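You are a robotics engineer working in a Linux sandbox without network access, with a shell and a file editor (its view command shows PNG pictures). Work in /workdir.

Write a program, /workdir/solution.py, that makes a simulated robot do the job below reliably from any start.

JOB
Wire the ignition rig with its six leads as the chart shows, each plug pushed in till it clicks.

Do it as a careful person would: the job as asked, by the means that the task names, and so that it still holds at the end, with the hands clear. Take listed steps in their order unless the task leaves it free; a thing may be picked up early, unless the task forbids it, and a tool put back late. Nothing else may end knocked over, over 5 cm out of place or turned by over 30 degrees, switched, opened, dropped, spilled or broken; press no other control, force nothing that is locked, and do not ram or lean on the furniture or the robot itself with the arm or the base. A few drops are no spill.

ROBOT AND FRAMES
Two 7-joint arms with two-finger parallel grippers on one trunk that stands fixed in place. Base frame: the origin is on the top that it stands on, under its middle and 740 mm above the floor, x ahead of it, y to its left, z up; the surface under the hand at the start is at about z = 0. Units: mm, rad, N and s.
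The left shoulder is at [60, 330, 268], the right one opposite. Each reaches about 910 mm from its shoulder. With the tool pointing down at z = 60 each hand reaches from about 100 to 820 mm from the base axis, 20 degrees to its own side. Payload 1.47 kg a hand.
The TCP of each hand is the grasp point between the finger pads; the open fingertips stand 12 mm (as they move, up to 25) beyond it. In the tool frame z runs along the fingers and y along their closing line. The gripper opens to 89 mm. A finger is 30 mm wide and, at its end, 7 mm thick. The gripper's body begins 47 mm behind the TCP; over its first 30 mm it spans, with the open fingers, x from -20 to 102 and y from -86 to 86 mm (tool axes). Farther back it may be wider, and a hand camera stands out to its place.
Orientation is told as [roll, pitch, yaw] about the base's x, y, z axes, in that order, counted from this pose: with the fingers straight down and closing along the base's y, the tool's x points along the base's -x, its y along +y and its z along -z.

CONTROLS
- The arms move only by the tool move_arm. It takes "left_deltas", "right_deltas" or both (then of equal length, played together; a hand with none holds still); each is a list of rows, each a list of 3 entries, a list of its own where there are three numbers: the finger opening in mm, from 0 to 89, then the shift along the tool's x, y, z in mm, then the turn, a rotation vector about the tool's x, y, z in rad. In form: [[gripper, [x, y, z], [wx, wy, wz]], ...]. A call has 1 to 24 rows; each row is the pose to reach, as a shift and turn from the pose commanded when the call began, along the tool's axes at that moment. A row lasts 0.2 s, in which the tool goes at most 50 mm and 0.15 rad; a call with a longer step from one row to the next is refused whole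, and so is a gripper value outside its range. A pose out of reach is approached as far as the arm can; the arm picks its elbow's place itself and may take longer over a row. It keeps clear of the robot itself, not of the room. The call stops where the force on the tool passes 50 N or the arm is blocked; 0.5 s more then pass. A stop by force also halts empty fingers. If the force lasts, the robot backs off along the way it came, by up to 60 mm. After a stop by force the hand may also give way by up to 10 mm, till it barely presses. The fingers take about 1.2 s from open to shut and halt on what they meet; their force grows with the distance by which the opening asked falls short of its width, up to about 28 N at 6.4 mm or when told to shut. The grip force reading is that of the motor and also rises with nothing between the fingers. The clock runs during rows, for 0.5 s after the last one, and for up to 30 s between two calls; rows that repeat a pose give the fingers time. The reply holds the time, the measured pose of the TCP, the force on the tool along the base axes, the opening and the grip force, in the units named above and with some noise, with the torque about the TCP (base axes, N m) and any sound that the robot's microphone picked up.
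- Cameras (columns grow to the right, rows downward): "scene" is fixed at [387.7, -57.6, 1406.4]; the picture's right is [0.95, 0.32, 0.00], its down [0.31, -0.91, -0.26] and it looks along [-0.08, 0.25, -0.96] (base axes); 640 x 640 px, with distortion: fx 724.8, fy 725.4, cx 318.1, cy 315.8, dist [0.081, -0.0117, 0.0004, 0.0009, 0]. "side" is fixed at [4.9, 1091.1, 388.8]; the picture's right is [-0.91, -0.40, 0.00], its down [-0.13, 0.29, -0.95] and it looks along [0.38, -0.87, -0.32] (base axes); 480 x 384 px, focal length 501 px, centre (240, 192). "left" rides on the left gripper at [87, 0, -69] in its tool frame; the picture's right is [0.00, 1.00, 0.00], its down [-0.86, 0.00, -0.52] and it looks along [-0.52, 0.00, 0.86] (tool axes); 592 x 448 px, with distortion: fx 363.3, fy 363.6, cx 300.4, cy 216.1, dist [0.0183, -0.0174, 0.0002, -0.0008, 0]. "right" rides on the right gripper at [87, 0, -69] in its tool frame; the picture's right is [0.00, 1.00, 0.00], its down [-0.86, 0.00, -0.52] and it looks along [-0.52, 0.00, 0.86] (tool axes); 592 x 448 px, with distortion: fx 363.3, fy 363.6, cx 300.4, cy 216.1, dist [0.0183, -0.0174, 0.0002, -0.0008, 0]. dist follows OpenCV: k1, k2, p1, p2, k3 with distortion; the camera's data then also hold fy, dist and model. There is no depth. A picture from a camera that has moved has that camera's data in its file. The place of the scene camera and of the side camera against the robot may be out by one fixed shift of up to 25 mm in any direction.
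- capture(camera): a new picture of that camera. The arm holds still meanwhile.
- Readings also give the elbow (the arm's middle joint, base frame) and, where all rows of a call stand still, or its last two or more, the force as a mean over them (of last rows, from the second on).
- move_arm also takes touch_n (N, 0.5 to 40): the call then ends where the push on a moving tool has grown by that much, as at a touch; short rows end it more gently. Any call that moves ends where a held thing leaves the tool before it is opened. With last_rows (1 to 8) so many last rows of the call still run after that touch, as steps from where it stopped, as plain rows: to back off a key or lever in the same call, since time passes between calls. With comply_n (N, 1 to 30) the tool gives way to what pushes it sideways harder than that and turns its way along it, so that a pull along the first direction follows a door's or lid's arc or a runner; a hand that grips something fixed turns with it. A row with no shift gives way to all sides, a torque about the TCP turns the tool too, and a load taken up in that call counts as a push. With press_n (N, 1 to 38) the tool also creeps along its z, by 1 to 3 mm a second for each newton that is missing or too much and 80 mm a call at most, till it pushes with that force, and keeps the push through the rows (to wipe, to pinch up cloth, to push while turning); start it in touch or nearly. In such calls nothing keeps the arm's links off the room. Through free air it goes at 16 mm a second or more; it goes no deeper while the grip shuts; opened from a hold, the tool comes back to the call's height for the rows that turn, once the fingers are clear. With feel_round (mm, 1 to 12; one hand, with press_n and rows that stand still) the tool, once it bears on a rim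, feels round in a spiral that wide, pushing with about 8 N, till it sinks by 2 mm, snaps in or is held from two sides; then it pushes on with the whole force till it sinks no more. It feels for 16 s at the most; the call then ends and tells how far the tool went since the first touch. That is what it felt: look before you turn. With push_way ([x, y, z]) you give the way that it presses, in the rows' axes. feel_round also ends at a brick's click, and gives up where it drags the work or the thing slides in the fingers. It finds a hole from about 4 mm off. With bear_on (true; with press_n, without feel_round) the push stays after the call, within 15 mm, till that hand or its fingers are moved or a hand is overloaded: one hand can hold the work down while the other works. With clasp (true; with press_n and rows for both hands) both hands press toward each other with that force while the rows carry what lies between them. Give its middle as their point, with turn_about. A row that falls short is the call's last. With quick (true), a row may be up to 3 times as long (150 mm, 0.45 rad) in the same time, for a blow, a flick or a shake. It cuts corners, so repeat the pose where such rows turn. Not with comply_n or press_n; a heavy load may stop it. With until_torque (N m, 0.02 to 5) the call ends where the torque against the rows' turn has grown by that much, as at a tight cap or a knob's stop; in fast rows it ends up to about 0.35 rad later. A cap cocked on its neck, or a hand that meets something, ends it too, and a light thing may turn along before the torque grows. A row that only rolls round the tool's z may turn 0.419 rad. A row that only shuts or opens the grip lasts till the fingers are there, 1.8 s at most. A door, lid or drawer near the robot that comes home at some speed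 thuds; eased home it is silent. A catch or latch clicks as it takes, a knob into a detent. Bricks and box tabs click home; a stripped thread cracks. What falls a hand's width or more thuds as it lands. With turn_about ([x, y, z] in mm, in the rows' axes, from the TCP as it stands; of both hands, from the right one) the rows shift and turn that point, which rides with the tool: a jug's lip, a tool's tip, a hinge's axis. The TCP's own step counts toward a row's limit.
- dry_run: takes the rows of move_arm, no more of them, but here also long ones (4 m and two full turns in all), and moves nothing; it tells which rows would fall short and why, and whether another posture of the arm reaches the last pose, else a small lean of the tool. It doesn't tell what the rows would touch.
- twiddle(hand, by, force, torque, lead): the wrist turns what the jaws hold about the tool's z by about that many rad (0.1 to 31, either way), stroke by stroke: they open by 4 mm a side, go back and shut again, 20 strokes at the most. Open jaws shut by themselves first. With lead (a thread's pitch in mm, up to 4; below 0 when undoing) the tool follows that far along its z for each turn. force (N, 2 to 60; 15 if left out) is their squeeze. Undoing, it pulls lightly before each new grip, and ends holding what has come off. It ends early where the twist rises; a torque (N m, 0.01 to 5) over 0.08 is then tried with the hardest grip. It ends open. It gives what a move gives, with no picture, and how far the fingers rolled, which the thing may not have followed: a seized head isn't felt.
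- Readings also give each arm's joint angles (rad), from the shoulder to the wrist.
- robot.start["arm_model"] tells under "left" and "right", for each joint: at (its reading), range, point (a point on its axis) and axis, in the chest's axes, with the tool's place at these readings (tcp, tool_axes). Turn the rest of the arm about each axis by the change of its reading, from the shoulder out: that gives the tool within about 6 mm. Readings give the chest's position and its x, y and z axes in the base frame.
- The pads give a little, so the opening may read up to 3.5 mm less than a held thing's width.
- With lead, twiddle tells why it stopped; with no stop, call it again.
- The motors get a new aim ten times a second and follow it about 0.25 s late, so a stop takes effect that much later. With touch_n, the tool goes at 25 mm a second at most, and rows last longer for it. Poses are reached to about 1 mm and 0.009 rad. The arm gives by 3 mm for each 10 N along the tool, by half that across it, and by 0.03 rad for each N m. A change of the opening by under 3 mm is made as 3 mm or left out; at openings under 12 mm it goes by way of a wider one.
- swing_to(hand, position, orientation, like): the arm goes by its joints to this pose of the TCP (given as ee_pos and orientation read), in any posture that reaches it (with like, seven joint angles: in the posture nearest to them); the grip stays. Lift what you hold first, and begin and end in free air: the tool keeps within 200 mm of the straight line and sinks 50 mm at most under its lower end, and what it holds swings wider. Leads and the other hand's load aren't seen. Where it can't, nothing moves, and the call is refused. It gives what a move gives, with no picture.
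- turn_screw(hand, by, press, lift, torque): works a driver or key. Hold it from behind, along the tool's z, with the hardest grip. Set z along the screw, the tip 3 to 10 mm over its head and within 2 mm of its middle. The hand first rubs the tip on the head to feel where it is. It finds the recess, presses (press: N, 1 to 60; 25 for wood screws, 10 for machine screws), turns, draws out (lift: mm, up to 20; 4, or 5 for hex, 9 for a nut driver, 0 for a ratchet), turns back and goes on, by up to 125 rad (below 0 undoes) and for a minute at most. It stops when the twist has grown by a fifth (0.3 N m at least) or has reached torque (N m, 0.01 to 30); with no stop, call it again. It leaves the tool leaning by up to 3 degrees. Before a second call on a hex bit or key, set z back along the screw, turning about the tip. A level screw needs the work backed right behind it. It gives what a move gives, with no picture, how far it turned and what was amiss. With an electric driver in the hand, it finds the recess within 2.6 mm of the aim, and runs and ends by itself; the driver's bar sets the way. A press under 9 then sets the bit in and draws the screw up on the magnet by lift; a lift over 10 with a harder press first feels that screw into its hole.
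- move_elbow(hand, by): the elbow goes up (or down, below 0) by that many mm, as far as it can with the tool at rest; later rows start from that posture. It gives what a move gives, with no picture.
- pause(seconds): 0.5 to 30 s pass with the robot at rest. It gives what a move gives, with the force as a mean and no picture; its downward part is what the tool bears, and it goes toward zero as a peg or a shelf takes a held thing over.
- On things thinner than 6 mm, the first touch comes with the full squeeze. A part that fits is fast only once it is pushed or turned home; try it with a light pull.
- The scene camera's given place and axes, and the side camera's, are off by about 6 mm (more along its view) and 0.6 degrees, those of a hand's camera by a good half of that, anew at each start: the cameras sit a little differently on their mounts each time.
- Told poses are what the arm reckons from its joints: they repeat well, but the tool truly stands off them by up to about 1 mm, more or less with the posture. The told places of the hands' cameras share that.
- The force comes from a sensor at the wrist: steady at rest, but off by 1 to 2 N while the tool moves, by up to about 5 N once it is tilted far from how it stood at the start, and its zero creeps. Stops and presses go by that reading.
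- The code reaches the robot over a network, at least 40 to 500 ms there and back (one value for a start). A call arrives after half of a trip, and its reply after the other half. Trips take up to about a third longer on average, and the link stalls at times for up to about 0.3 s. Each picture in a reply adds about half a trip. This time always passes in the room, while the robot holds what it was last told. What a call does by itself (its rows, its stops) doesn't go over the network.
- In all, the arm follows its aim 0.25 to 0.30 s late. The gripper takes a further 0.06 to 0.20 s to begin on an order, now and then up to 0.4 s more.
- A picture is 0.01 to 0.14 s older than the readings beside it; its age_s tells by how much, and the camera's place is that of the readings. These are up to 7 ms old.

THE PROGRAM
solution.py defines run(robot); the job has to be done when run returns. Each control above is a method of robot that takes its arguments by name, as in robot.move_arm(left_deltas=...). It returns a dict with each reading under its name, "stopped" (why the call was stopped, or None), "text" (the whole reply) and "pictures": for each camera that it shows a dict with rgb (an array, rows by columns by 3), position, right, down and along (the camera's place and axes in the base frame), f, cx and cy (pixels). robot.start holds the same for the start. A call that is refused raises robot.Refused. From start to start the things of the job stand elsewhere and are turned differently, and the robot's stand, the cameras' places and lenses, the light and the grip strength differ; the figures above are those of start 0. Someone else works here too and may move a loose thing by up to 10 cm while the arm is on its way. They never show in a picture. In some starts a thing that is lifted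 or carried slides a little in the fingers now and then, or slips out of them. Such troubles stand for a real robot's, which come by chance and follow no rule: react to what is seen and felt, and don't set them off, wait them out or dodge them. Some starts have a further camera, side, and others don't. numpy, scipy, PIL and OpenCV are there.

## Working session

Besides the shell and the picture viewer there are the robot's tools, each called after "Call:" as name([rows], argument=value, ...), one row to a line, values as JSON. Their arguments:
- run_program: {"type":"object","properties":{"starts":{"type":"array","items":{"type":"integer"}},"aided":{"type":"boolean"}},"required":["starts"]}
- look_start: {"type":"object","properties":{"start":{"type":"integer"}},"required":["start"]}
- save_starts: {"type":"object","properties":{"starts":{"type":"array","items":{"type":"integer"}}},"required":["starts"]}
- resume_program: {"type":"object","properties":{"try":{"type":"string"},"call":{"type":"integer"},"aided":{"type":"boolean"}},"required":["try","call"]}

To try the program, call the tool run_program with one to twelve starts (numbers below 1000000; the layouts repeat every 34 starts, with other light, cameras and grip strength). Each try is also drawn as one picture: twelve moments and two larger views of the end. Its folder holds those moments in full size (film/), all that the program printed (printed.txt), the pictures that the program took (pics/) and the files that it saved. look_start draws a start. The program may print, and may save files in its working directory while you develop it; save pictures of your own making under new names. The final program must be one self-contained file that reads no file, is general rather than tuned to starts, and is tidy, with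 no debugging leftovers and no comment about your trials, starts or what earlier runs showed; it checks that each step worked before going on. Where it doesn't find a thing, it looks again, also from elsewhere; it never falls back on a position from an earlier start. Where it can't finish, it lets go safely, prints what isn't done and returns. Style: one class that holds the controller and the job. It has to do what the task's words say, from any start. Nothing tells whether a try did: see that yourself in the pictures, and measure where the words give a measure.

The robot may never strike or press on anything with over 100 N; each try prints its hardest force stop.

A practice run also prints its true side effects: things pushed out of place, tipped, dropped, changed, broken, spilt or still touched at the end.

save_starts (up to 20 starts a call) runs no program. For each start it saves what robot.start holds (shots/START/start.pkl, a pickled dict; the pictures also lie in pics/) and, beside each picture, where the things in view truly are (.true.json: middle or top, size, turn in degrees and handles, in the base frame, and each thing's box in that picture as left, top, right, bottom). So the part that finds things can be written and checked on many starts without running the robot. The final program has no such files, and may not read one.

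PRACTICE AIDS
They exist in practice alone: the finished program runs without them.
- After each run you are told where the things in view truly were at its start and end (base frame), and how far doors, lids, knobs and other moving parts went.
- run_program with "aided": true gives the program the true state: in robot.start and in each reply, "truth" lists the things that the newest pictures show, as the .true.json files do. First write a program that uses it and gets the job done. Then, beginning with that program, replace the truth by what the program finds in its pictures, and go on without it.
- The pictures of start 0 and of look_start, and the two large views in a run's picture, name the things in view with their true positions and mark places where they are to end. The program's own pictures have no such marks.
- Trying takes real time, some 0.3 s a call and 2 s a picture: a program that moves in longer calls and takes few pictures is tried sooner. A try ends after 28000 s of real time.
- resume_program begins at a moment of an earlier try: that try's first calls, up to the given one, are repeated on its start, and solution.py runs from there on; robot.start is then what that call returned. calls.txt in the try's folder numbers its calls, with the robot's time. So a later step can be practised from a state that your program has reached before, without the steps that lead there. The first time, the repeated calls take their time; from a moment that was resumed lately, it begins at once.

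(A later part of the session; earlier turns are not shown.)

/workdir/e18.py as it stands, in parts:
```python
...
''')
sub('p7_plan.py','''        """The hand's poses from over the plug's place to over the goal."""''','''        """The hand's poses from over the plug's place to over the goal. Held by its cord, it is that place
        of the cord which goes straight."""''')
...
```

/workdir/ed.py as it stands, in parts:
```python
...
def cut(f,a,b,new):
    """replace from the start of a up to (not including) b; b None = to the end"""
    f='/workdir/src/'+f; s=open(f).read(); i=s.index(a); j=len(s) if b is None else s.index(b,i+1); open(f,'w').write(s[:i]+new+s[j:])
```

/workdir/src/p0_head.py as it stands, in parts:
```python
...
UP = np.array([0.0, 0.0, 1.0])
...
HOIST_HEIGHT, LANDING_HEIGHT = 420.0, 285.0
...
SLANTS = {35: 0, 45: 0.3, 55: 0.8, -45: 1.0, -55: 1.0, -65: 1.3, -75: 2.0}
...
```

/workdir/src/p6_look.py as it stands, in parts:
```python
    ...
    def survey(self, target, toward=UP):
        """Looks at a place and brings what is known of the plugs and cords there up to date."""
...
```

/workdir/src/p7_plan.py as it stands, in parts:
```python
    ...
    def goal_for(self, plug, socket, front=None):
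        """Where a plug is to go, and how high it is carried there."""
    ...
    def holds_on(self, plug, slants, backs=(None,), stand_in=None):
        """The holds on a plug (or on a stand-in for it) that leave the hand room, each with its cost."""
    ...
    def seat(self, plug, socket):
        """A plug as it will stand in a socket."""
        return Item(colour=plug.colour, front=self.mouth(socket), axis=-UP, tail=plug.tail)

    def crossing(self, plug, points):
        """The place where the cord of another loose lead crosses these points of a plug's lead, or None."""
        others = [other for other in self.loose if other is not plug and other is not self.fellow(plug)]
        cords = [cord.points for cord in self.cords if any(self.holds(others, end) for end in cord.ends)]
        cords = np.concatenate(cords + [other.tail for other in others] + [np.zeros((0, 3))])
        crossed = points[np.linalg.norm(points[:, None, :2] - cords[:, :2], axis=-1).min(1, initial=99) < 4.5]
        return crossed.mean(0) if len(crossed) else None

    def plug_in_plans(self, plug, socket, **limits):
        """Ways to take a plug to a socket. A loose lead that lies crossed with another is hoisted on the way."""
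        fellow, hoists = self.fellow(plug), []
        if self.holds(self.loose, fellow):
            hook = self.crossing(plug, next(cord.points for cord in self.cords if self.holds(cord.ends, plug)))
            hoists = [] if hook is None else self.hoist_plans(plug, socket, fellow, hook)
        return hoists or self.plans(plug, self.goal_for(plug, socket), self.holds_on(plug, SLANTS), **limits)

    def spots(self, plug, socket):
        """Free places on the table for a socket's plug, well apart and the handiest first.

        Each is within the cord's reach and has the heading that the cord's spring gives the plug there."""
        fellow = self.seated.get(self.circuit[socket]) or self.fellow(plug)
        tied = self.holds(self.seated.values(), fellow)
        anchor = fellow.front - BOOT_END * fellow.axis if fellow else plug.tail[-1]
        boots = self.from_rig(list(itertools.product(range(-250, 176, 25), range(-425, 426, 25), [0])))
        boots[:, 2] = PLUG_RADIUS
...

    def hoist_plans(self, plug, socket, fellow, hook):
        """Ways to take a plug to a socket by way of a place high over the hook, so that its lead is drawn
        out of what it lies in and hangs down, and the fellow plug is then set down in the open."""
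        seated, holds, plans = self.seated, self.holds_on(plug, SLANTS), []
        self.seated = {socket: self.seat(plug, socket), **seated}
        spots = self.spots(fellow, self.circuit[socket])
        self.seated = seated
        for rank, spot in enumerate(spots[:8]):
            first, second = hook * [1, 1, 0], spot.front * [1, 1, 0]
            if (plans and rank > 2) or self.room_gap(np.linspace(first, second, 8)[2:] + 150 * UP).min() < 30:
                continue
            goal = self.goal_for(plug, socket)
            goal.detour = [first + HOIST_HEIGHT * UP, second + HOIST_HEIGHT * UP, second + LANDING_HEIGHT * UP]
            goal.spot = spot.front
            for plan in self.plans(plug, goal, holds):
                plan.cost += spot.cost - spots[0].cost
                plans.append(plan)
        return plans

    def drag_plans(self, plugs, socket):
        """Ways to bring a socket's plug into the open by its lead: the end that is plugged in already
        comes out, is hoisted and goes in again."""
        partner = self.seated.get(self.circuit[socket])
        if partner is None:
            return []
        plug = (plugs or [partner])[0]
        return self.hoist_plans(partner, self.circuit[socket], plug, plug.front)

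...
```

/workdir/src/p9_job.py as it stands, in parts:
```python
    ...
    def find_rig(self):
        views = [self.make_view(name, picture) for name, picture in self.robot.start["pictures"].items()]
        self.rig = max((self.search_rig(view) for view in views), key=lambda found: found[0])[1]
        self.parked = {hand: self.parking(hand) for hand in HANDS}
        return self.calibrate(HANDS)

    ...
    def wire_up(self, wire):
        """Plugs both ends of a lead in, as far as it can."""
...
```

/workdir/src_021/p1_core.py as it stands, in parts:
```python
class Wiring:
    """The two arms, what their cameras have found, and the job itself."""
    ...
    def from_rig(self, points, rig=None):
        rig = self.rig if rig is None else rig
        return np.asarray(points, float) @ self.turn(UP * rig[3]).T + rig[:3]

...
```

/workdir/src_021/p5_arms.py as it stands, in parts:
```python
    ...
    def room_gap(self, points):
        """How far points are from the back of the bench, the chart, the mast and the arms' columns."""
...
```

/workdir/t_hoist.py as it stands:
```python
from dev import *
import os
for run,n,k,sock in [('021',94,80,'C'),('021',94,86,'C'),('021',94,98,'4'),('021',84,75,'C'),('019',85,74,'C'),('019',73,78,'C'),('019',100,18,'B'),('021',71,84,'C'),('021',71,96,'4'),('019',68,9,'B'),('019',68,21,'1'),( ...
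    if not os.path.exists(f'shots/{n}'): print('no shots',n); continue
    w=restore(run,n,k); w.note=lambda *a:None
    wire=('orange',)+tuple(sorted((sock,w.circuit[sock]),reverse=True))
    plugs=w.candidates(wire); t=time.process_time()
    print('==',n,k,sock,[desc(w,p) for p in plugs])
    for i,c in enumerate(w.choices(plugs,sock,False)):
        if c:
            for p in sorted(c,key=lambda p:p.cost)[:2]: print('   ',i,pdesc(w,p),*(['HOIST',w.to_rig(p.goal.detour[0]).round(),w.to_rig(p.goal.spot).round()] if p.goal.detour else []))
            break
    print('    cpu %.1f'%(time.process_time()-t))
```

```bash
cd /workdir; cat > e_a.py <<'E'
from ed import *
cut('p7_plan.py','    def plug_in_plans(','    def spots(','''    def plug_in_plans(self, plug, socket, **limits):
        """Ways to take a plug to a socket. A loose lead that lies crossed with another is hoisted on the way."""
        plans = self.plans(plug, self.goal_for(plug, socket), self.holds_on(plug, SLANTS), **limits)
        fellow, hook = self.fellow(plug), None
        if plans and self.holds(self.loose, fellow):
            hook = self.crossing(plug, next(cord.points for cord in self.cords if self.holds(cord.ends, plug)))
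        if hook is None:
            return plans
        for plan in plans:
            plan.cost += 2.5
        return self.hoist_plans(plug, socket, fellow, hook) or plans

''')
cut('p7_plan.py','    def hoist_plans(','    def drag_plans(','''    def hoist_plans(self, plug, socket, fellow, hook):
        """Ways to take a plug to a socket by way of a place high over the hook, or as near to it as the arm
        gets. So its lead is drawn out of what it lies in and hangs down; the fellow plug is set down in the open."""
        seated, holds, plans = self.seated, self.holds_on(plug, SLANTS), []
        self.seated = {socket: self.seat(plug, socket), **seated}
        spots = self.spots(fellow, self.circuit[socket])
        self.seated = seated
        for short, spot in itertools.product((0, 0.5, 1), spots[:3]):
            first, second = (hook + short * (plug.front - hook)) * [1, 1, 0], spot.front * [1, 1, 0]
            extra = spot.cost - spots[0].cost + short
            ceiling = min([plan.cost for plan in plans] + [9.0]) - extra
            if ceiling < 0 or self.room_gap(np.linspace(first, second, 8)[2:] + 150 * UP).min() < 30:
                continue
            goal = self.goal_for(plug, socket)
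            goal.detour = [first + HOIST_HEIGHT * UP, second + HOIST_HEIGHT * UP, second + LANDING_HEIGHT * UP]
            goal.spot = spot.front
            for plan in self.plans(plug, goal, holds, ceiling):
                plan.cost += extra
                plans.append(plan)
        return plans

''')
E
cat ed.py; python e_a.py && python t_hoist.py
```

```text
def sub(f,a,b,c=1):
    f='/workdir/src/'+f; s=open(f).read(); assert s.count(a)>=1,(f,a); assert c==0 or s.count(a)==1,('many',f,a); open(f,'w').write(s.replace(a,b))
def cut(f,a,b,new):
    """replace from the start of a up to (not including) b; b None = to the end"""
    f='/workdir/src/'+f; s=open(f).read(); i=s.index(a); j=len(s) if b is None else s.index(b,i+1); open(f,'w').write(s[:i]+new+s[j:])
== 94 80 C ['orange [  88. -308.    7.] az 68 pitch 0', 'orange [ 132. -335.    7.] az 64 pitch 0']
    2 left [  88. -308.    7.] slant -90 lean 0 back 33 twist -62 to  [ 212. -272.    9.] az 5 pitch -0 cost 3.2
    2 left [  88. -308.    7.] slant 90 lean 0 back 33 twist -62 to  [ 212. -272.    9.] az 5 pitch -0 cost 3.2
    cpu 7.9
== 94 86 C ['orange [ 196. -310.    7.] az 53 pitch 0', 'orange [ 208. -269.    7.] az 27 pitch 0', 'orange [  24. -270.    7.] az 119 pitch 0', 'orange [ -15. -283.    7.] az 127 pitch 0']
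    0 right [ 208. -269.    7.] slant 45 lean 0 back 24 twist 10 to C cost 1.7 HOIST [  70. -372.  420.] [ 151. -301.    7.]
    0 right [ 208. -269.    7.] slant 35 lean 0 back 22 twist -20 to C cost 1.8 HOIST [  70. -372.  420.] [ 151. -301.    7.]
    cpu 13.4
== 94 98 4 ['orange [ 215. -258.    7.] az -32 pitch -0']
    0 left [ 19. -50.  41.] slant 35 lean -0 back 22 twist -10 to C cost 0.1 HOIST [ 215. -258.  420.] [ 151. -301.    7.]
    0 left [ 19. -50.  41.] slant 35 lean -0 back 22 twist 0 to C cost 0.1 HOIST [ 215. -258.  420.] [ 151. -301.    7.]
    cpu 2.1
== 84 75 C ['orange [  31. -258.    7.] az 117 pitch 0', 'orange [  -7. -276.    7.] az 117 pitch 0', 'orange [ 175. -310.    7.] az 52 pitch 0', 'orange [ 142. -285.    7.] az 53 pitch 0']
    0 right [ 142. -285.    7.] slant 35 lean 0 back 22 twist -130 to C cost 2.6 HOIST [ 142. -285.  420.] [ -48. -312.    7.]
    0 right [ 142. -285.    7.] slant 35 lean 0 back 22 twist -170 to C cost 2.7 HOIST [ 115. -341.  420.] [ -48. -312.    7.]
    cpu 12.9
== 85 74 C ['orange [  -8. -296.    6.] az 127 pitch 0', 'orange [  30. -274.    6.] az 125 pitch 8', 'orange [ 140. -239.    6.] az 54 pitch -0', 'orange [ 170. -267.    6.] az 56 pitch -0']
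    1 right [  30. -274.    6.] slant 35 lean 0 back 22 twist 90 to C cost 0.9 HOIST [  68. -373.  420.] [ -44. -307.    6.]
    1 right [  30. -274.    6.] slant 35 lean 0 back 22 twist 80 to C cost 0.9 HOIST [  68. -373.  420.] [ -44. -307.    6.]
    cpu 6.7
== 73 78 C ['orange [  85. -263.    7.] az 81 pitch 0', 'orange [ 127. -270.    7.] az 82 pitch 0', 'orange [  -1. -307.    7.] az 111 pitch 0', 'orange [  44. -295.    7.] az 105 pitch 0']
    2 right [ 127. -270.    7.] slant 90 lean 0 back 33 twist -70 to  [ 211. -368.    9.] az 11 pitch -0 cost 4.7
    2 right [ 127. -270.    7.] slant -90 lean 0 back 33 twist -70 to  [ 211. -368.    9.] az 11 pitch -0 cost 4.8
    cpu 22.1
== 100 18 B ['orange [112. 291.   7.] az -79 pitch 0', 'orange [ 15. 326.   7.] az -104 pitch 0', 'orange [ 71. 299.   7.] az -78 pitch 0', 'orange [-25. 313.   7.] az -99 pitch -0']
    0 left [ 71. 299.   7.] slant 35 lean 0 back 22 twist 90 to B cost 0.9 HOIST [ 47. 462. 420.] [  9. 286.   7.]
    0 left [112. 291.   7.] slant 35 lean -0 back 22 twist 100 to B cost 1.0 HOIST [ 47. 462. 420.] [  9. 286.   7.]
    cpu 5.0
== 71 84 C ['orange [  45. -296.   10.] az 55 pitch -5', 'orange [  -7. -256.    7.] az 58 pitch -0']
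    0 left [  45. -296.   10.] slant 45 lean -0 back 24 twist -20 to C cost 2.0 HOIST [ -10. -349.  421.] [ -19. -311.    7.]
    0 left [  45. -296.   10.] slant 45 lean -0 back 24 twist -80 to C cost 2.3 HOIST [ -10. -349.  421.] [ -19. -311.    7.]
    cpu 4.8
== 71 96 4 ['orange [ -15. -214.    8.] az -6 pitch -2']
    0 left [ 19. -50.  41.] slant 35 lean -0 back 22 twist 0 to C cost 0.0 HOIST [ -15. -214.  421.] [  10. -311.    7.]
    0 left [ 19. -50.  41.] slant 35 lean 0 back 22 twist 0 to C cost 0.0 HOIST [ -15. -214.  421.] [  10. -311.    7.]
    cpu 2.0
== 68 9 B ['orange [-19. 254.   7.] az -84 pitch 0', 'orange [ 18. 283.   7.] az -86 pitch 0']
    0 left [ 18. 283.   7.] slant 35 lean 0 back 22 twist 10 to B cost 0.8 HOIST [-35. 422. 420.] [-45. 281.   7.]
    0 left [ 18. 283.   7.] slant 35 lean 0 back 22 twist 20 to B cost 0.9 HOIST [-35. 422. 420.] [-45. 281.   7.]
    cpu 3.8
== 68 21 1 []
    3 left [19. 50. 41.] slant 35 lean 0 back 22 twist 0 to B cost 0.0 HOIST [ 19.  50. 420.] [ -3. 312.   7.]
    3 left [19. 50. 41.] slant 35 lean 0 back 22 twist 0 to B cost 0.0 HOIST [ 19.  50. 420.] [ -3. 312.   7.]
    cpu 1.6
== 99 72 C ['orange [ -30. -254.    7.] az 63 pitch 0', 'orange [ 196. -210.    7.] az 55 pitch 0', 'orange [ 231. -234.    7.] az 55 pitch 0', 'orange [   7. -272.    7.] az 63 pitch 0']
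    0 left [ 196. -210.    7.] slant 35 lean 0 back 22 twist 20 to C cost 0.5
    0 left [ 231. -234.    7.] slant 35 lean 0 back 22 twist 20 to C cost 0.5
    cpu 10.2
== 94 151 4 []
    3 left [ 19. -50.  41.] slant 35 lean 0 back 22 twist 0 to C cost 0.0 HOIST [ 19. -50. 420.] [  -3. -312.    7.]
    3 left [ 19. -50.  41.] slant 35 lean 0 back 22 twist -20 to C cost 0.1 HOIST [ 19. -50. 420.] [  -3. -312.    7.]
    cpu 2.0
```

```bash
cd /workdir; cat build.py src/run.py src_run_resume.py; cat t_ev.py t_top.py
```

```text
import glob,sys,re
s=''.join(open(f).read() for f in sorted(glob.glob('/workdir/src/p*.py')))
if len(sys.argv)>1 and sys.argv[1]!='final': s+=open(sys.argv[1]).read()
else: s+=open('/workdir/src/run.py').read()
if 'final' in sys.argv: s=''.join(l for l in s.splitlines(True) if '#DBG' not in l)
open('/workdir/solution.py','w').write(s); compile(s,'s','exec'); print(len(s.splitlines()),'lines')


def run(robot):
    Wiring(robot).work()


def run(robot):
    if robot.start["time"] > 1:
        exec(open('/workdir/exp_resume.py').read(), globals())
        return experiment(robot)
    Wiring(robot).work()
import sys,re
run=sys.argv[1]
for n in sys.argv[2:]:
    print('=====',n); last=''
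    for l in open(f'runs/{run}_start{n}/printed.txt',errors='replace'):
        l=re.sub(r' +',' ',l.strip())
        if ' plan ' in l: last=l; continue
        if ' at plug' in l or (' seen 45' in l and last):
            if last: print(last[:130]); last=''
        if re.search(r'RESULT \S+ False|heard [^s]|CAUGHT|GONE|RESEAT|NO PLAN|ODD|refused|no route|BLOCKED',l): print('      ',l[:150])
import sys,glob,json,pickle,re,numpy as np,cv2
from PIL import Image
import dev
run=sys.argv[1]; out=[]
for d in sorted(glob.glob(f'runs/{run}_start*')):
    pics=sorted(glob.glob(d+'/pics/*_[lr]*.png'),key=lambda p:int(re.search(r'pics/(\d+)',p).group(1)))
    pics=[p for p in pics if not p.split('/')[-1].startswith('000')]
    k=int(sys.argv[2]) if len(sys.argv)>2 else -1
    im=cv2.imread(pics[k]); cv2.putText(im,d[5:],(5,20),0,0.7,(0,255,255),2); out.append(im)
while len(out)%4: out.append(0*out[0])
cv2.imwrite('v/top.png',cv2.resize(np.vstack([np.hstack(out[i:i+4]) for i in range(0,len(out),4)]),None,fx=0.82,fy=0.82,interpolation=cv2.INTER_AREA))
```

```bash
cd /workdir; cat > src_run_side.py <<'E'


def run(robot):
    w = Wiring(robot)
    w.find_rig()
    w.chart = None
    wires = w.wires()
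    w.circuit = {one: other for wire in wires for one, other in itertools.permutations(wire[1:])}
    for wire in wires:
        if wire[1] in ("C",):
            w.wire_up(wire)
    for wire in wires:
        if wire[1] in ("D",):
            w.wire_up(wire)
    w.survey(w.from_rig([20, -180, 0]))
    print(" " * 3000)
E
python build.py src_run_side.py && python lint.py
```

```text
2062 lines
unknown attrs []
unused methods [] unused attrs set()
unused globals []
undefined x top
undefined s top
undefined y top
undefined z top
undefined r top
long lines []
```

Call:
run_program(starts=[128,118,119,107,105,116,133,162,152,153,141,139])

```text
start 128: the program ran to its end; ended at 824 s after 356 calls; force stops 0; side effects: none; picture: runs/023_start128/film.png
truly, at the start (base frame, mm): spark lead middle [726.0, 423.0, 2.0]; orange plug middle [633.0, 366.0, 7.0], turned -160.0 degrees; orange plug middle [661.0, 335.0, 7.0], turned -139.0 degrees; spark lead middle [769.0, 329.0, 2.0]; orange plug middle [668.0, 290.0, 7.0], turned -170.0 degrees; orange plug middle [690.0, 254.0, 7.0], turned -149.0 degrees; spark lead middle [164.0, -150.0, 3.0]; orange plug middle [195.0, -46.0, 7.0], turned 157.0 degrees; orange plug middle [232.0, -64.0, 7.0], turned 156.0 degrees; spark lead middle [149.0, -186.0, 5.0]; orange plug middle [245.0, -127.0, 7.0], turned -160.0 degrees; orange plug middle [257.0, -176.0, 7.0], turned -172.0 degrees; red lead middle [577.0, 521.0, 2.0]; red plug middle [488.0, 462.0, 7.0], turned 179.0 degrees; red plug middle [518.0, 432.0, 7.0], turned -139.0 degrees; blue lead middle [71.0, -80.0, 2.0]
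truly, at the end (base frame, mm): spark lead middle [726.0, 423.0, 2.0]; orange plug middle [633.0, 366.0, 7.0], turned -160.0 degrees; orange plug middle [661.0, 335.0, 7.0], turned -139.0 degrees; spark lead middle [769.0, 329.0, 2.0]; orange plug middle [668.0, 290.0, 7.0], turned -170.0 degrees; orange plug middle [690.0, 254.0, 7.0], turned -149.0 degrees; spark lead middle [344.0, 125.0, 64.0]; orange plug middle [318.0, 36.0, 52.0], turned 170.0 degrees; orange plug middle [360.0, 186.0, 52.0], turned 59.0 degrees; spark lead middle [317.0, 120.0, 63.0]; orange plug middle [388.0, 107.0, 52.0], turned 155.0 degrees; orange plug middle [340.0, 166.0, 52.0], turned -159.0 degrees; red lead middle [577.0, 521.0, 2.0]; red plug middle [488.0, 462.0, 7.0], turned 179.0 degrees; red plug middle [518.0, 432.0, 7.0], turned -139.0 degrees; blue lead middle [71.0, -80.0, 2.0]

start 118: the program ran to its end; ended at 463 s after 237 calls; force stops 0; side effects: none; picture: runs/023_start118/film.png
truly, at the start (base frame, mm): spark lead middle [162.0, 112.0, 2.0]; orange plug middle [237.0, 34.0, 7.0], turned -23.0 degrees; orange plug middle [261.0, 67.0, 7.0], turned -13.0 degrees; spark lead middle [204.0, 180.0, 2.0]; orange plug middle [282.0, 104.0, 7.0], turned -55.0 degrees; orange plug middle [305.0, 139.0, 7.0], turned -34.0 degrees; spark lead middle [720.0, -372.0, 4.0]; orange plug middle [610.0, -360.0, 7.0], turned -102.0 degrees; orange plug middle [625.0, -320.0, 7.0], turned -107.0 degrees; spark lead middle [749.0, -372.0, 4.0]; orange plug middle [713.0, -269.0, 7.0], turned -83.0 degrees; orange plug middle [754.0, -263.0, 7.0], turned -83.0 degrees; red lead middle [72.0, 95.0, 2.0]; red plug middle [145.0, 12.0, 7.0], turned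 -121.0 degrees; red plug middle [160.0, 45.0, 7.0], turned 27.0 degrees; blue lead middle [603.0, -526.0, 2.0]
truly, at the end (base frame, mm): spark lead middle [162.0, 112.0, 2.0]; orange plug middle [237.0, 34.0, 7.0], turned -23.0 degrees; orange plug middle [261.0, 67.0, 7.0], turned -13.0 degrees; spark lead middle [204.0, 180.0, 2.0]; orange plug middle [282.0, 104.0, 7.0], turned -55.0 degrees; orange plug middle [305.0, 139.0, 7.0], turned -34.0 degrees; spark lead middle [437.0, -248.0, 70.0]; orange plug middle [380.0, -206.0, 52.0], turned 104.0 degrees; orange plug middle [530.0, -248.0, 52.0], turned 159.0 degrees; spark lead middle [395.0, -223.0, 62.0]; orange plug middle [459.0, -178.0, 52.0], turned -62.0 degrees; orange plug middle [400.0, -226.0, 52.0], turned 54.0 degrees; red lead middle [72.0, 95.0, 2.0]; red plug middle [145.0, 12.0, 7.0], turned -121.0 degrees; red plug middle [160.0, 45.0, 7.0], turned 27.0 degrees; blue lead middle [603.0, -526.0, 2.0]

start 119: the program ran to its end; ended at 415 s after 223 calls; force stops 0; side effects: none; picture: runs/023_start119/film.png
truly, at the start (base frame, mm): spark lead middle [351.0, 612.0, 2.0]; orange plug middle [305.0, 514.0, 7.0], turned -126.0 degrees; orange plug middle [346.0, 503.0, 7.0], turned -105.0 degrees; spark lead middle [450.0, 607.0, 2.0]; orange plug middle [423.0, 501.0, 7.0], turned -115.0 degrees; orange plug middle [464.0, 499.0, 7.0], turned -95.0 degrees; spark lead middle [409.0, -134.0, 5.0]; orange plug middle [329.0, -58.0, 7.0], turned -56.0 degrees; orange plug middle [366.0, -36.0, 7.0], turned -54.0 degrees; spark lead middle [413.0, -100.0, 2.0]; orange plug middle [464.0, -1.0, 7.0], turned -95.0 degrees; orange plug middle [494.0, -29.0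, 7.0], turned -61.0 degrees; red lead middle [169.0, 627.0, 2.0]; red plug middle [167.0, 520.0, 7.0], turned -125.0 degrees; red plug middle [208.0, 527.0, 7.0], turned -83.0 degrees; blue lead middle [221.0, -120.0, 2.0]
truly, at the end (base frame, mm): spark lead middle [351.0, 612.0, 2.0]; orange plug middle [305.0, 514.0, 7.0], turned -126.0 degrees; orange plug middle [346.0, 503.0, 7.0], turned -105.0 degrees; spark lead middle [450.0, 607.0, 2.0]; orange plug middle [423.0, 501.0, 7.0], turned -115.0 degrees; orange plug middle [464.0, 499.0, 7.0], turned -95.0 degrees; spark lead middle [312.0, 263.0, 68.0]; orange plug middle [349.0, 200.0, 52.0], turned 167.0 degrees; orange plug middle [273.0, 208.0, 52.0], turned 54.0 degrees; spark lead middle [282.0, 148.0, 126.0]; orange plug middle [349.0, 100.0, 52.0], turned -106.0 degrees; orange plug middle [273.0, 236.0, 52.0], turned 177.0 degrees; red lead middle [169.0, 627.0, 2.0]; red plug middle [167.0, 520.0, 7.0], turned -125.0 degrees; red plug middle [208.0, 527.0, 7.0], turned -83.0 degrees; blue lead middle [221.0, -120.0, 2.0]

start 107: the program ran to its end; ended at 1182 s after 500 calls; force stops 0; side effects: none; picture: runs/023_start107/film.png
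truly, at the start (base frame, mm): spark lead middle [653.0, 426.0, 2.0]; orange plug middle [591.0, 337.0, 7.0], turned -135.0 degrees; orange plug middle [629.0, 320.0, 7.0], turned -115.0 degrees; spark lead middle [766.0, 304.0, 2.0]; orange plug middle [664.0, 265.0, 7.0], turned -170.0 degrees; orange plug middle [686.0, 229.0, 7.0], turned -149.0 degrees; spark lead middle [159.0, -180.0, 4.0]; orange plug middle [188.0, -72.0, 7.0], turned -26.0 degrees; orange plug middle [226.0, -95.0, 7.0], turned -118.0 degrees; spark lead middle [201.0, -179.0, 2.0]; orange plug middle [275.0, -98.0, 7.0], turned -160.0 degrees; orange plug middle [299.0, -133.0, 7.0], turned -151.0 degrees; red lead middle [492.0, 476.0, 2.0]; red plug middle [400.0, 421.0, 7.0], turned 177.0 degrees; red plug middle [429.0, 390.0, 7.0], turned -141.0 degrees; blue lead middle [112.0, 62.0, 2.0]
truly, at the end (base frame, mm): spark lead middle [653.0, 426.0, 2.0]; orange plug middle [591.0, 337.0, 7.0], turned -135.0 degrees; orange plug middle [629.0, 320.0, 7.0], turned -115.0 degrees; spark lead middle [766.0, 304.0, 2.0]; orange plug middle [664.0, 265.0, 7.0], turned -170.0 degrees; orange plug middle [686.0, 229.0, 7.0], turned -149.0 degrees; spark lead middle [307.0, 111.0, 64.0]; orange plug middle [360.0, 186.0, 52.0], turned 78.0 degrees; orange plug middle [317.0, 36.0, 52.0], turned -7.0 degrees; spark lead middle [313.0, 113.0, 77.0]; orange plug middle [388.0, 107.0, 52.0], turned -136.0 degrees; orange plug middle [340.0, 166.0, 52.0], turned -162.0 degrees; red lead middle [492.0, 476.0, 2.0]; red plug middle [400.0, 421.0, 7.0], turned 177.0 degrees; red plug middle [429.0, 390.0, 7.0], turned -141.0 degrees; blue lead middle [112.0, 62.0, 2.0]

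start 105: the program ran to its end; ended at 629 s after 268 calls; force stops 0; side effects: none; picture: runs/023_start105/film.png
truly, at the start (base frame, mm): spark lead middle [695.0, 436.0, 2.0]; orange plug middle [619.0, 358.0, 7.0], turned -145.0 degrees; orange plug middle [654.0, 335.0, 7.0], turned -124.0 degrees; spark lead middle [749.0, 331.0, 2.0]; orange plug middle [671.0, 255.0, 7.0], turned -147.0 degrees; orange plug middle [705.0, 231.0, 7.0], turned -126.0 degrees; spark lead middle [108.0, -101.0, 3.0]; orange plug middle [200.0, -43.0, 7.0], turned -169.0 degrees; orange plug middle [215.0, -82.0, 7.0], turned 154.0 degrees; spark lead middle [409.0, -251.0, 2.0]; orange plug middle [407.0, -141.0, 7.0], turned -125.0 degrees; orange plug middle [448.0, -149.0, 7.0], turned -97.0 degrees; red lead middle [614.0, 464.0, 2.0]; red plug middle [536.0, 391.0, 7.0], turned -171.0 degrees; red plug middle [570.0, 367.0, 7.0], turned -129.0 degrees; blue lead middle [98.0, -44.0, 3.0]
truly, at the end (base frame, mm): spark lead middle [695.0, 436.0, 2.0]; orange plug middle [619.0, 358.0, 7.0], turned -145.0 degrees; orange plug middle [654.0, 335.0, 7.0], turned -124.0 degrees; spark lead middle [749.0, 331.0, 2.0]; orange plug middle [671.0, 255.0, 7.0], turned -147.0 degrees; orange plug middle [705.0, 231.0, 7.0], turned -126.0 degrees; spark lead middle [336.0, 100.0, 61.0]; orange plug middle [340.0, 166.0, 52.0], turned 53.0 degrees; orange plug middle [388.0, 107.0, 52.0], turned -129.0 degrees; spark lead middle [366.0, 102.0, 73.0]; orange plug middle [318.0, 36.0, 52.0], turned 9.0 degrees; orange plug middle [360.0, 186.0, 52.0], turned 129.0 degrees; red lead middle [614.0, 464.0, 2.0]; red plug middle [536.0, 391.0, 7.0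], turned -171.0 degrees; red plug middle [570.0, 367.0, 7.0], turned -129.0 degrees; blue lead middle [52.0, -48.0, 2.0]

start 116: the program ran to its end; ended at 456 s after 244 calls; force stops 0; side effects: none; picture: runs/023_start116/film.png
truly, at the start (base frame, mm): spark lead middle [705.0, 430.0, 2.0]; orange plug middle [617.0, 365.0, 7.0], turned -154.0 degrees; orange plug middle [648.0, 337.0, 7.0], turned -133.0 degrees; spark lead middle [750.0, 352.0, 2.0]; orange plug middle [680.0, 268.0, 7.0], turned -141.0 degrees; orange plug middle [717.0, 248.0, 7.0], turned -120.0 degrees; spark lead middle [141.0, -151.0, 4.0]; orange plug middle [212.0, -61.0, 7.0], turned 139.0 degrees; orange plug middle [229.0, -97.0, 7.0], turned 141.0 degrees; spark lead middle [298.0, -217.0, 2.0]; orange plug middle [395.0, -166.0, 7.0], turned 172.0 degrees; orange plug middle [407.0, -206.0, 7.0], turned -160.0 degrees; red lead middle [527.0, 548.0, 2.0]; red plug middle [451.0, 473.0, 7.0], turned -170.0 degrees; red plug middle [485.0, 449.0, 7.0], turned -128.0 degrees; blue lead middle [100.0, -117.0, 2.0]
truly, at the end (base frame, mm): spark lead middle [705.0, 430.0, 2.0]; orange plug middle [617.0, 365.0, 7.0], turned -154.0 degrees; orange plug middle [648.0, 337.0, 7.0], turned -133.0 degrees; spark lead middle [750.0, 352.0, 2.0]; orange plug middle [680.0, 268.0, 7.0], turned -141.0 degrees; orange plug middle [717.0, 248.0, 7.0], turned -120.0 degrees; spark lead middle [359.0, 171.0, 66.0]; orange plug middle [388.0, 107.0, 52.0], turned -126.0 degrees; orange plug middle [340.0, 166.0, 52.0], turned 14.0 degrees; spark lead middle [361.0, 102.0, 131.0]; orange plug middle [360.0, 186.0, 52.0], turned -80.0 degrees; orange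 plug middle [318.0, 36.0, 52.0], turned 16.0 degrees; red lead middle [527.0, 548.0, 2.0]; red plug middle [451.0, 473.0, 7.0], turned -170.0 degrees; red plug middle [485.0, 449.0, 7.0], turned -128.0 degrees; blue lead middle [100.0, -117.0, 2.0]

start 133: the program ran to its end; ended at 389 s after 199 calls; force stops 0; side effects: none; picture: runs/023_start133/film.png
truly, at the start (base frame, mm): spark lead middle [347.0, 628.0, 2.0]; orange plug middle [329.0, 520.0, 7.0], turned -110.0 degrees; orange plug middle [371.0, 521.0, 7.0], turned -89.0 degrees; spark lead middle [413.0, 619.0, 2.0]; orange plug middle [405.0, 510.0, 7.0], turned -104.0 degrees; orange plug middle [447.0, 515.0, 7.0], turned -84.0 degrees; spark lead middle [265.0, -119.0, 2.0]; orange plug middle [294.0, -14.0, 7.0], turned -125.0 degrees; orange plug middle [332.0, -33.0, 7.0], turned -119.0 degrees; spark lead middle [475.0, -70.0, 2.0]; orange plug middle [519.0, 31.0, 7.0], turned -150.0 degrees; orange plug middle [553.0, 6.0, 7.0], turned -122.0 degrees; red lead middle [211.0, 615.0, 2.0]; red plug middle [189.0, 511.0, 7.0], turned -136.0 degrees; red plug middle [231.0, 510.0, 7.0], turned -94.0 degrees; blue lead middle [195.0, -132.0, 3.0]
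truly, at the end (base frame, mm): spark lead middle [347.0, 628.0, 2.0]; orange plug middle [329.0, 520.0, 7.0], turned -110.0 degrees; orange plug middle [371.0, 521.0, 7.0], turned -89.0 degrees; spark lead middle [413.0, 619.0, 2.0]; orange plug middle [405.0, 510.0, 7.0], turned -104.0 degrees; orange plug middle [447.0, 515.0, 7.0], turned -84.0 degrees; spark lead middle [330.0, 163.0, 62.0]; orange plug middle [273.0, 208.0, 52.0], turned 92.0 degrees; orange plug middle [349.0, 200.0, 52.0], turned -86.0 degrees; spark lead middle [295.0, 155.0, 135.0]; orange plug middle [349.0, 100.0, 52.0], turned -105.0 degrees; orange plug middle [273.0, 236.0, 52.0], turned 175.0 degrees; red lead middle [211.0, 615.0, 2.0]; red plug middle [189.0, 511.0, 7.0], turned -136.0 degrees; red plug middle [231.0, 510.0, 7.0], turned -94.0 degrees; blue lead middle [197.0, -132.0, 2.0]

start 162: the program ran to its end; ended at 708 s after 379 calls; force stops 0; side effects: none; picture: runs/023_start162/film.png
truly, at the start (base frame, mm): spark lead middle [726.0, 423.0, 2.0]; orange plug middle [633.0, 366.0, 7.0], turned -160.0 degrees; orange plug middle [661.0, 335.0, 7.0], turned -139.0 degrees; spark lead middle [769.0, 329.0, 2.0]; orange plug middle [668.0, 290.0, 7.0], turned -170.0 degrees; orange plug middle [690.0, 254.0, 7.0], turned -149.0 degrees; spark lead middle [164.0, -150.0, 3.0]; orange plug middle [195.0, -46.0, 7.0], turned 157.0 degrees; orange plug middle [232.0, -64.0, 7.0], turned 156.0 degrees; spark lead middle [149.0, -186.0, 5.0]; orange plug middle [245.0, -127.0, 7.0], turned -160.0 degrees; orange plug middle [257.0, -176.0, 7.0], turned -172.0 degrees; red lead middle [577.0, 521.0, 2.0]; red plug middle [488.0, 462.0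, 7.0], turned 179.0 degrees; red plug middle [518.0, 432.0, 7.0], turned -139.0 degrees; blue lead middle [71.0, -80.0, 2.0]
truly, at the end (base frame, mm): spark lead middle [726.0, 423.0, 2.0]; orange plug middle [633.0, 366.0, 7.0], turned -160.0 degrees; orange plug middle [661.0, 335.0, 7.0], turned -139.0 degrees; spark lead middle [769.0, 329.0, 2.0]; orange plug middle [668.0, 290.0, 7.0], turned -170.0 degrees; orange plug middle [690.0, 254.0, 7.0], turned -149.0 degrees; spark lead middle [377.0, 98.0, 101.0]; orange plug middle [317.0, 36.0, 52.0], turned -150.0 degrees; orange plug middle [360.0, 186.0, 52.0], turned 126.0 degrees; spark lead middle [354.0, 93.0, 56.0]; orange plug middle [340.0, 166.0, 52.0], turned 60.0 degrees; orange plug middle [388.0, 107.0, 52.0], turned -119.0 degrees; red lead middle [577.0, 521.0, 2.0]; red plug middle [488.0, 462.0, 7.0], turned 179.0 degrees; red plug middle [518.0, 432.0, 7.0], turned -139.0 degrees; blue lead middle [71.0, -80.0, 2.0]

start 152: the program ran to its end; ended at 611 s after 317 calls; force stops 0; side effects: none; picture: runs/023_start152/film.png
truly, at the start (base frame, mm): spark lead middle [162.0, 112.0, 2.0]; orange plug middle [237.0, 34.0, 7.0], turned -23.0 degrees; orange plug middle [261.0, 67.0, 7.0], turned -13.0 degrees; spark lead middle [204.0, 180.0, 2.0]; orange plug middle [282.0, 104.0, 7.0], turned -55.0 degrees; orange plug middle [305.0, 139.0, 7.0], turned -34.0 degrees; spark lead middle [720.0, -372.0, 4.0]; orange plug middle [610.0, -360.0, 7.0], turned -102.0 degrees; orange plug middle [625.0, -320.0, 7.0], turned -107.0 degrees; spark lead middle [749.0, -372.0, 4.0]; orange plug middle [713.0, -269.0, 7.0], turned -83.0 degrees; orange plug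 middle [754.0, -263.0, 7.0], turned -83.0 degrees; red lead middle [72.0, 95.0, 2.0]; red plug middle [145.0, 12.0, 7.0], turned -121.0 degrees; red plug middle [160.0, 45.0, 7.0], turned 27.0 degrees; blue lead middle [603.0, -526.0, 2.0]
truly, at the end (base frame, mm): spark lead middle [162.0, 112.0, 2.0]; orange plug middle [237.0, 34.0, 7.0], turned -23.0 degrees; orange plug middle [261.0, 67.0, 7.0], turned -13.0 degrees; spark lead middle [204.0, 180.0, 2.0]; orange plug middle [282.0, 104.0, 7.0], turned -55.0 degrees; orange plug middle [305.0, 139.0, 7.0], turned -34.0 degrees; spark lead middle [440.0, -249.0, 71.0]; orange plug middle [380.0, -205.0, 52.0], turned 108.0 degrees; orange plug middle [530.0, -248.0, 52.0], turned 158.0 degrees; spark lead middle [394.0, -223.0, 60.0]; orange plug middle [459.0, -178.0, 52.0], turned -64.0 degrees; orange plug middle [400.0, -226.0, 52.0], turned 54.0 degrees; red lead middle [72.0, 95.0, 2.0]; red plug middle [145.0, 12.0, 7.0], turned -121.0 degrees; red plug middle [160.0, 45.0, 7.0], turned 27.0 degrees; blue lead middle [603.0, -526.0, 2.0]

start 153: the program ran to its end; ended at 462 s after 216 calls; force stops 0; side effects: none; picture: runs/023_start153/film.png
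truly, at the start (base frame, mm): spark lead middle [352.0, 612.0, 2.0]; orange plug middle [305.0, 514.0, 7.0], turned -126.0 degrees; orange plug middle [346.0, 503.0, 7.0], turned -105.0 degrees; spark lead middle [450.0, 607.0, 2.0]; orange plug middle [423.0, 501.0, 7.0], turned -115.0 degrees; orange plug middle [465.0, 498.0, 7.0], turned -95.0 degrees; spark lead middle [409.0, -134.0, 5.0]; orange plug middle [329.0, -58.0, 7.0], turned -56.0 degrees; orange plug middle [366.0, -36.0, 7.0], turned -54.0 degrees; spark lead middle [413.0, -100.0, 2.0]; orange plug middle [464.0, -1.0, 7.0], turned -95.0 degrees; orange plug middle [494.0, -29.0, 7.0], turned -61.0 degrees; red lead middle [169.0, 627.0, 2.0]; red plug middle [167.0, 520.0, 7.0], turned -125.0 degrees; red plug middle [209.0, 527.0, 7.0], turned -83.0 degrees; blue lead middle [221.0, -120.0, 2.0]
truly, at the end (base frame, mm): spark lead middle [352.0, 612.0, 2.0]; orange plug middle [305.0, 514.0, 7.0], turned -126.0 degrees; orange plug middle [346.0, 503.0, 7.0], turned -105.0 degrees; spark lead middle [450.0, 607.0, 2.0]; orange plug middle [423.0, 501.0, 7.0], turned -115.0 degrees; orange plug middle [465.0, 498.0, 7.0], turned -95.0 degrees; spark lead middle [327.0, 216.0, 81.0]; orange plug middle [273.0, 236.0, 52.0], turned -89.0 degrees; orange plug middle [349.0, 100.0, 52.0], turned -55.0 degrees; spark lead middle [300.0, 216.0, 62.0]; orange plug middle [349.0, 200.0, 52.0], turned 134.0 degrees; orange plug middle [273.0, 208.0, 52.0], turned 4.0 degrees; red lead middle [169.0, 627.0, 2.0]; red plug middle [167.0, 520.0, 7.0], turned -125.0 degrees; red plug middle [209.0, 527.0, 7.0], turned -83.0 degrees; blue lead middle [221.0, -120.0, 2.0]

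start 141: the program ran to its end; ended at 525 s after 272 calls; force stops 0; side effects: none; picture: runs/023_start141/film.png
truly, at the start (base frame, mm): spark lead middle [653.0, 426.0, 2.0]; orange plug middle [591.0, 337.0, 7.0], turned -135.0 degrees; orange plug middle [629.0, 320.0, 7.0], turned -115.0 degrees; spark lead middle [766.0, 304.0, 2.0]; orange plug middle [664.0, 265.0, 7.0], turned -170.0 degrees; orange plug middle [686.0, 229.0, 7.0], turned -149.0 degrees; spark lead middle [159.0, -180.0, 4.0]; orange plug middle [188.0, -72.0, 7.0], turned -26.0 degrees; orange plug middle [226.0, -95.0, 7.0], turned -118.0 degrees; spark lead middle [201.0, -179.0, 2.0]; orange plug middle [275.0, -98.0, 7.0], turned -160.0 degrees; orange plug middle [299.0, -133.0, 7.0], turned -151.0 degrees; red lead middle [492.0, 476.0, 2.0]; red plug middle [400.0, 421.0, 7.0], turned 177.0 degrees; red plug middle [429.0, 390.0, 7.0], turned -141.0 degrees; blue lead middle [112.0, 62.0, 2.0]
truly, at the end (base frame, mm): spark lead middle [653.0, 426.0, 2.0]; orange plug middle [591.0, 337.0, 7.0], turned -135.0 degrees; orange plug middle [629.0, 320.0, 7.0], turned -115.0 degrees; spark lead middle [766.0, 304.0, 2.0]; orange plug middle [664.0, 265.0, 7.0], turned -170.0 degrees; orange plug middle [686.0, 229.0, 7.0], turned -149.0 degrees; spark lead middle [357.0, 95.0, 59.0]; orange plug middle [340.0, 166.0, 52.0], turned 113.0 degrees; orange plug middle [388.0, 107.0, 52.0], turned -82.0 degrees; spark lead middle [356.0, 132.0, 61.0]; orange plug middle [318.0, 36.0, 52.0], turned 36.0 degrees; orange plug middle [360.0, 186.0, 52.0], turned 10.0 degrees; red lead middle [492.0, 476.0, 2.0]; red plug middle [400.0, 421.0, 7.0],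 turned 177.0 degrees; red plug middle [429.0, 390.0, 7.0], turned -141.0 degrees; blue lead middle [112.0, 62.0, 2.0]

start 139: the program ran to its end; ended at 583 s after 263 calls; force stops 0; side effects: blue lead is still touched; picture: runs/023_start139/film.png
truly, at the start (base frame, mm): spark lead middle [695.0, 436.0, 2.0]; orange plug middle [619.0, 358.0, 7.0], turned -145.0 degrees; orange plug middle [654.0, 335.0, 7.0], turned -124.0 degrees; spark lead middle [749.0, 331.0, 2.0]; orange plug middle [671.0, 255.0, 7.0], turned -147.0 degrees; orange plug middle [705.0, 231.0, 7.0], turned -126.0 degrees; spark lead middle [108.0, -101.0, 3.0]; orange plug middle [200.0, -43.0, 7.0], turned -169.0 degrees; orange plug middle [215.0, -82.0, 7.0], turned 154.0 degrees; spark lead middle [409.0, -251.0, 2.0]; orange plug middle [407.0, -141.0, 7.0], turned -125.0 degrees; orange plug middle [448.0, -148.0, 7.0], turned -97.0 degrees; red lead middle [614.0, 464.0, 2.0]; red plug middle [536.0, 391.0, 7.0], turned -171.0 degrees; red plug middle [570.0, 367.0, 7.0], turned -129.0 degrees; blue lead middle [98.0, -44.0, 3.0]
truly, at the end (base frame, mm): spark lead middle [695.0, 436.0, 2.0]; orange plug middle [619.0, 358.0, 7.0], turned -145.0 degrees; orange plug middle [654.0, 335.0, 7.0], turned -124.0 degrees; spark lead middle [749.0, 331.0, 2.0]; orange plug middle [671.0, 255.0, 7.0], turned -147.0 degrees; orange plug middle [705.0, 231.0, 7.0], turned -126.0 degrees; spark lead middle [333.0, 96.0, 68.0]; orange plug middle [340.0, 166.0, 52.0], turned 54.0 degrees; orange plug middle [388.0, 107.0, 52.0], turned -129.0 degrees; spark lead middle [377.0, 93.0, 75.0]; orange plug middle [318.0, 36.0, 52.0], turned 3.0 degrees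; orange plug middle [360.0, 186.0, 52.0], turned 128.0 degrees; red lead middle [614.0, 464.0, 2.0]; red plug middle [536.0, 391.0, 7.0], turned -171.0 degrees; red plug middle [570.0, 367.0, 7.0], turned -129.0 degrees; blue lead middle [48.0, -47.0, 2.0]
```

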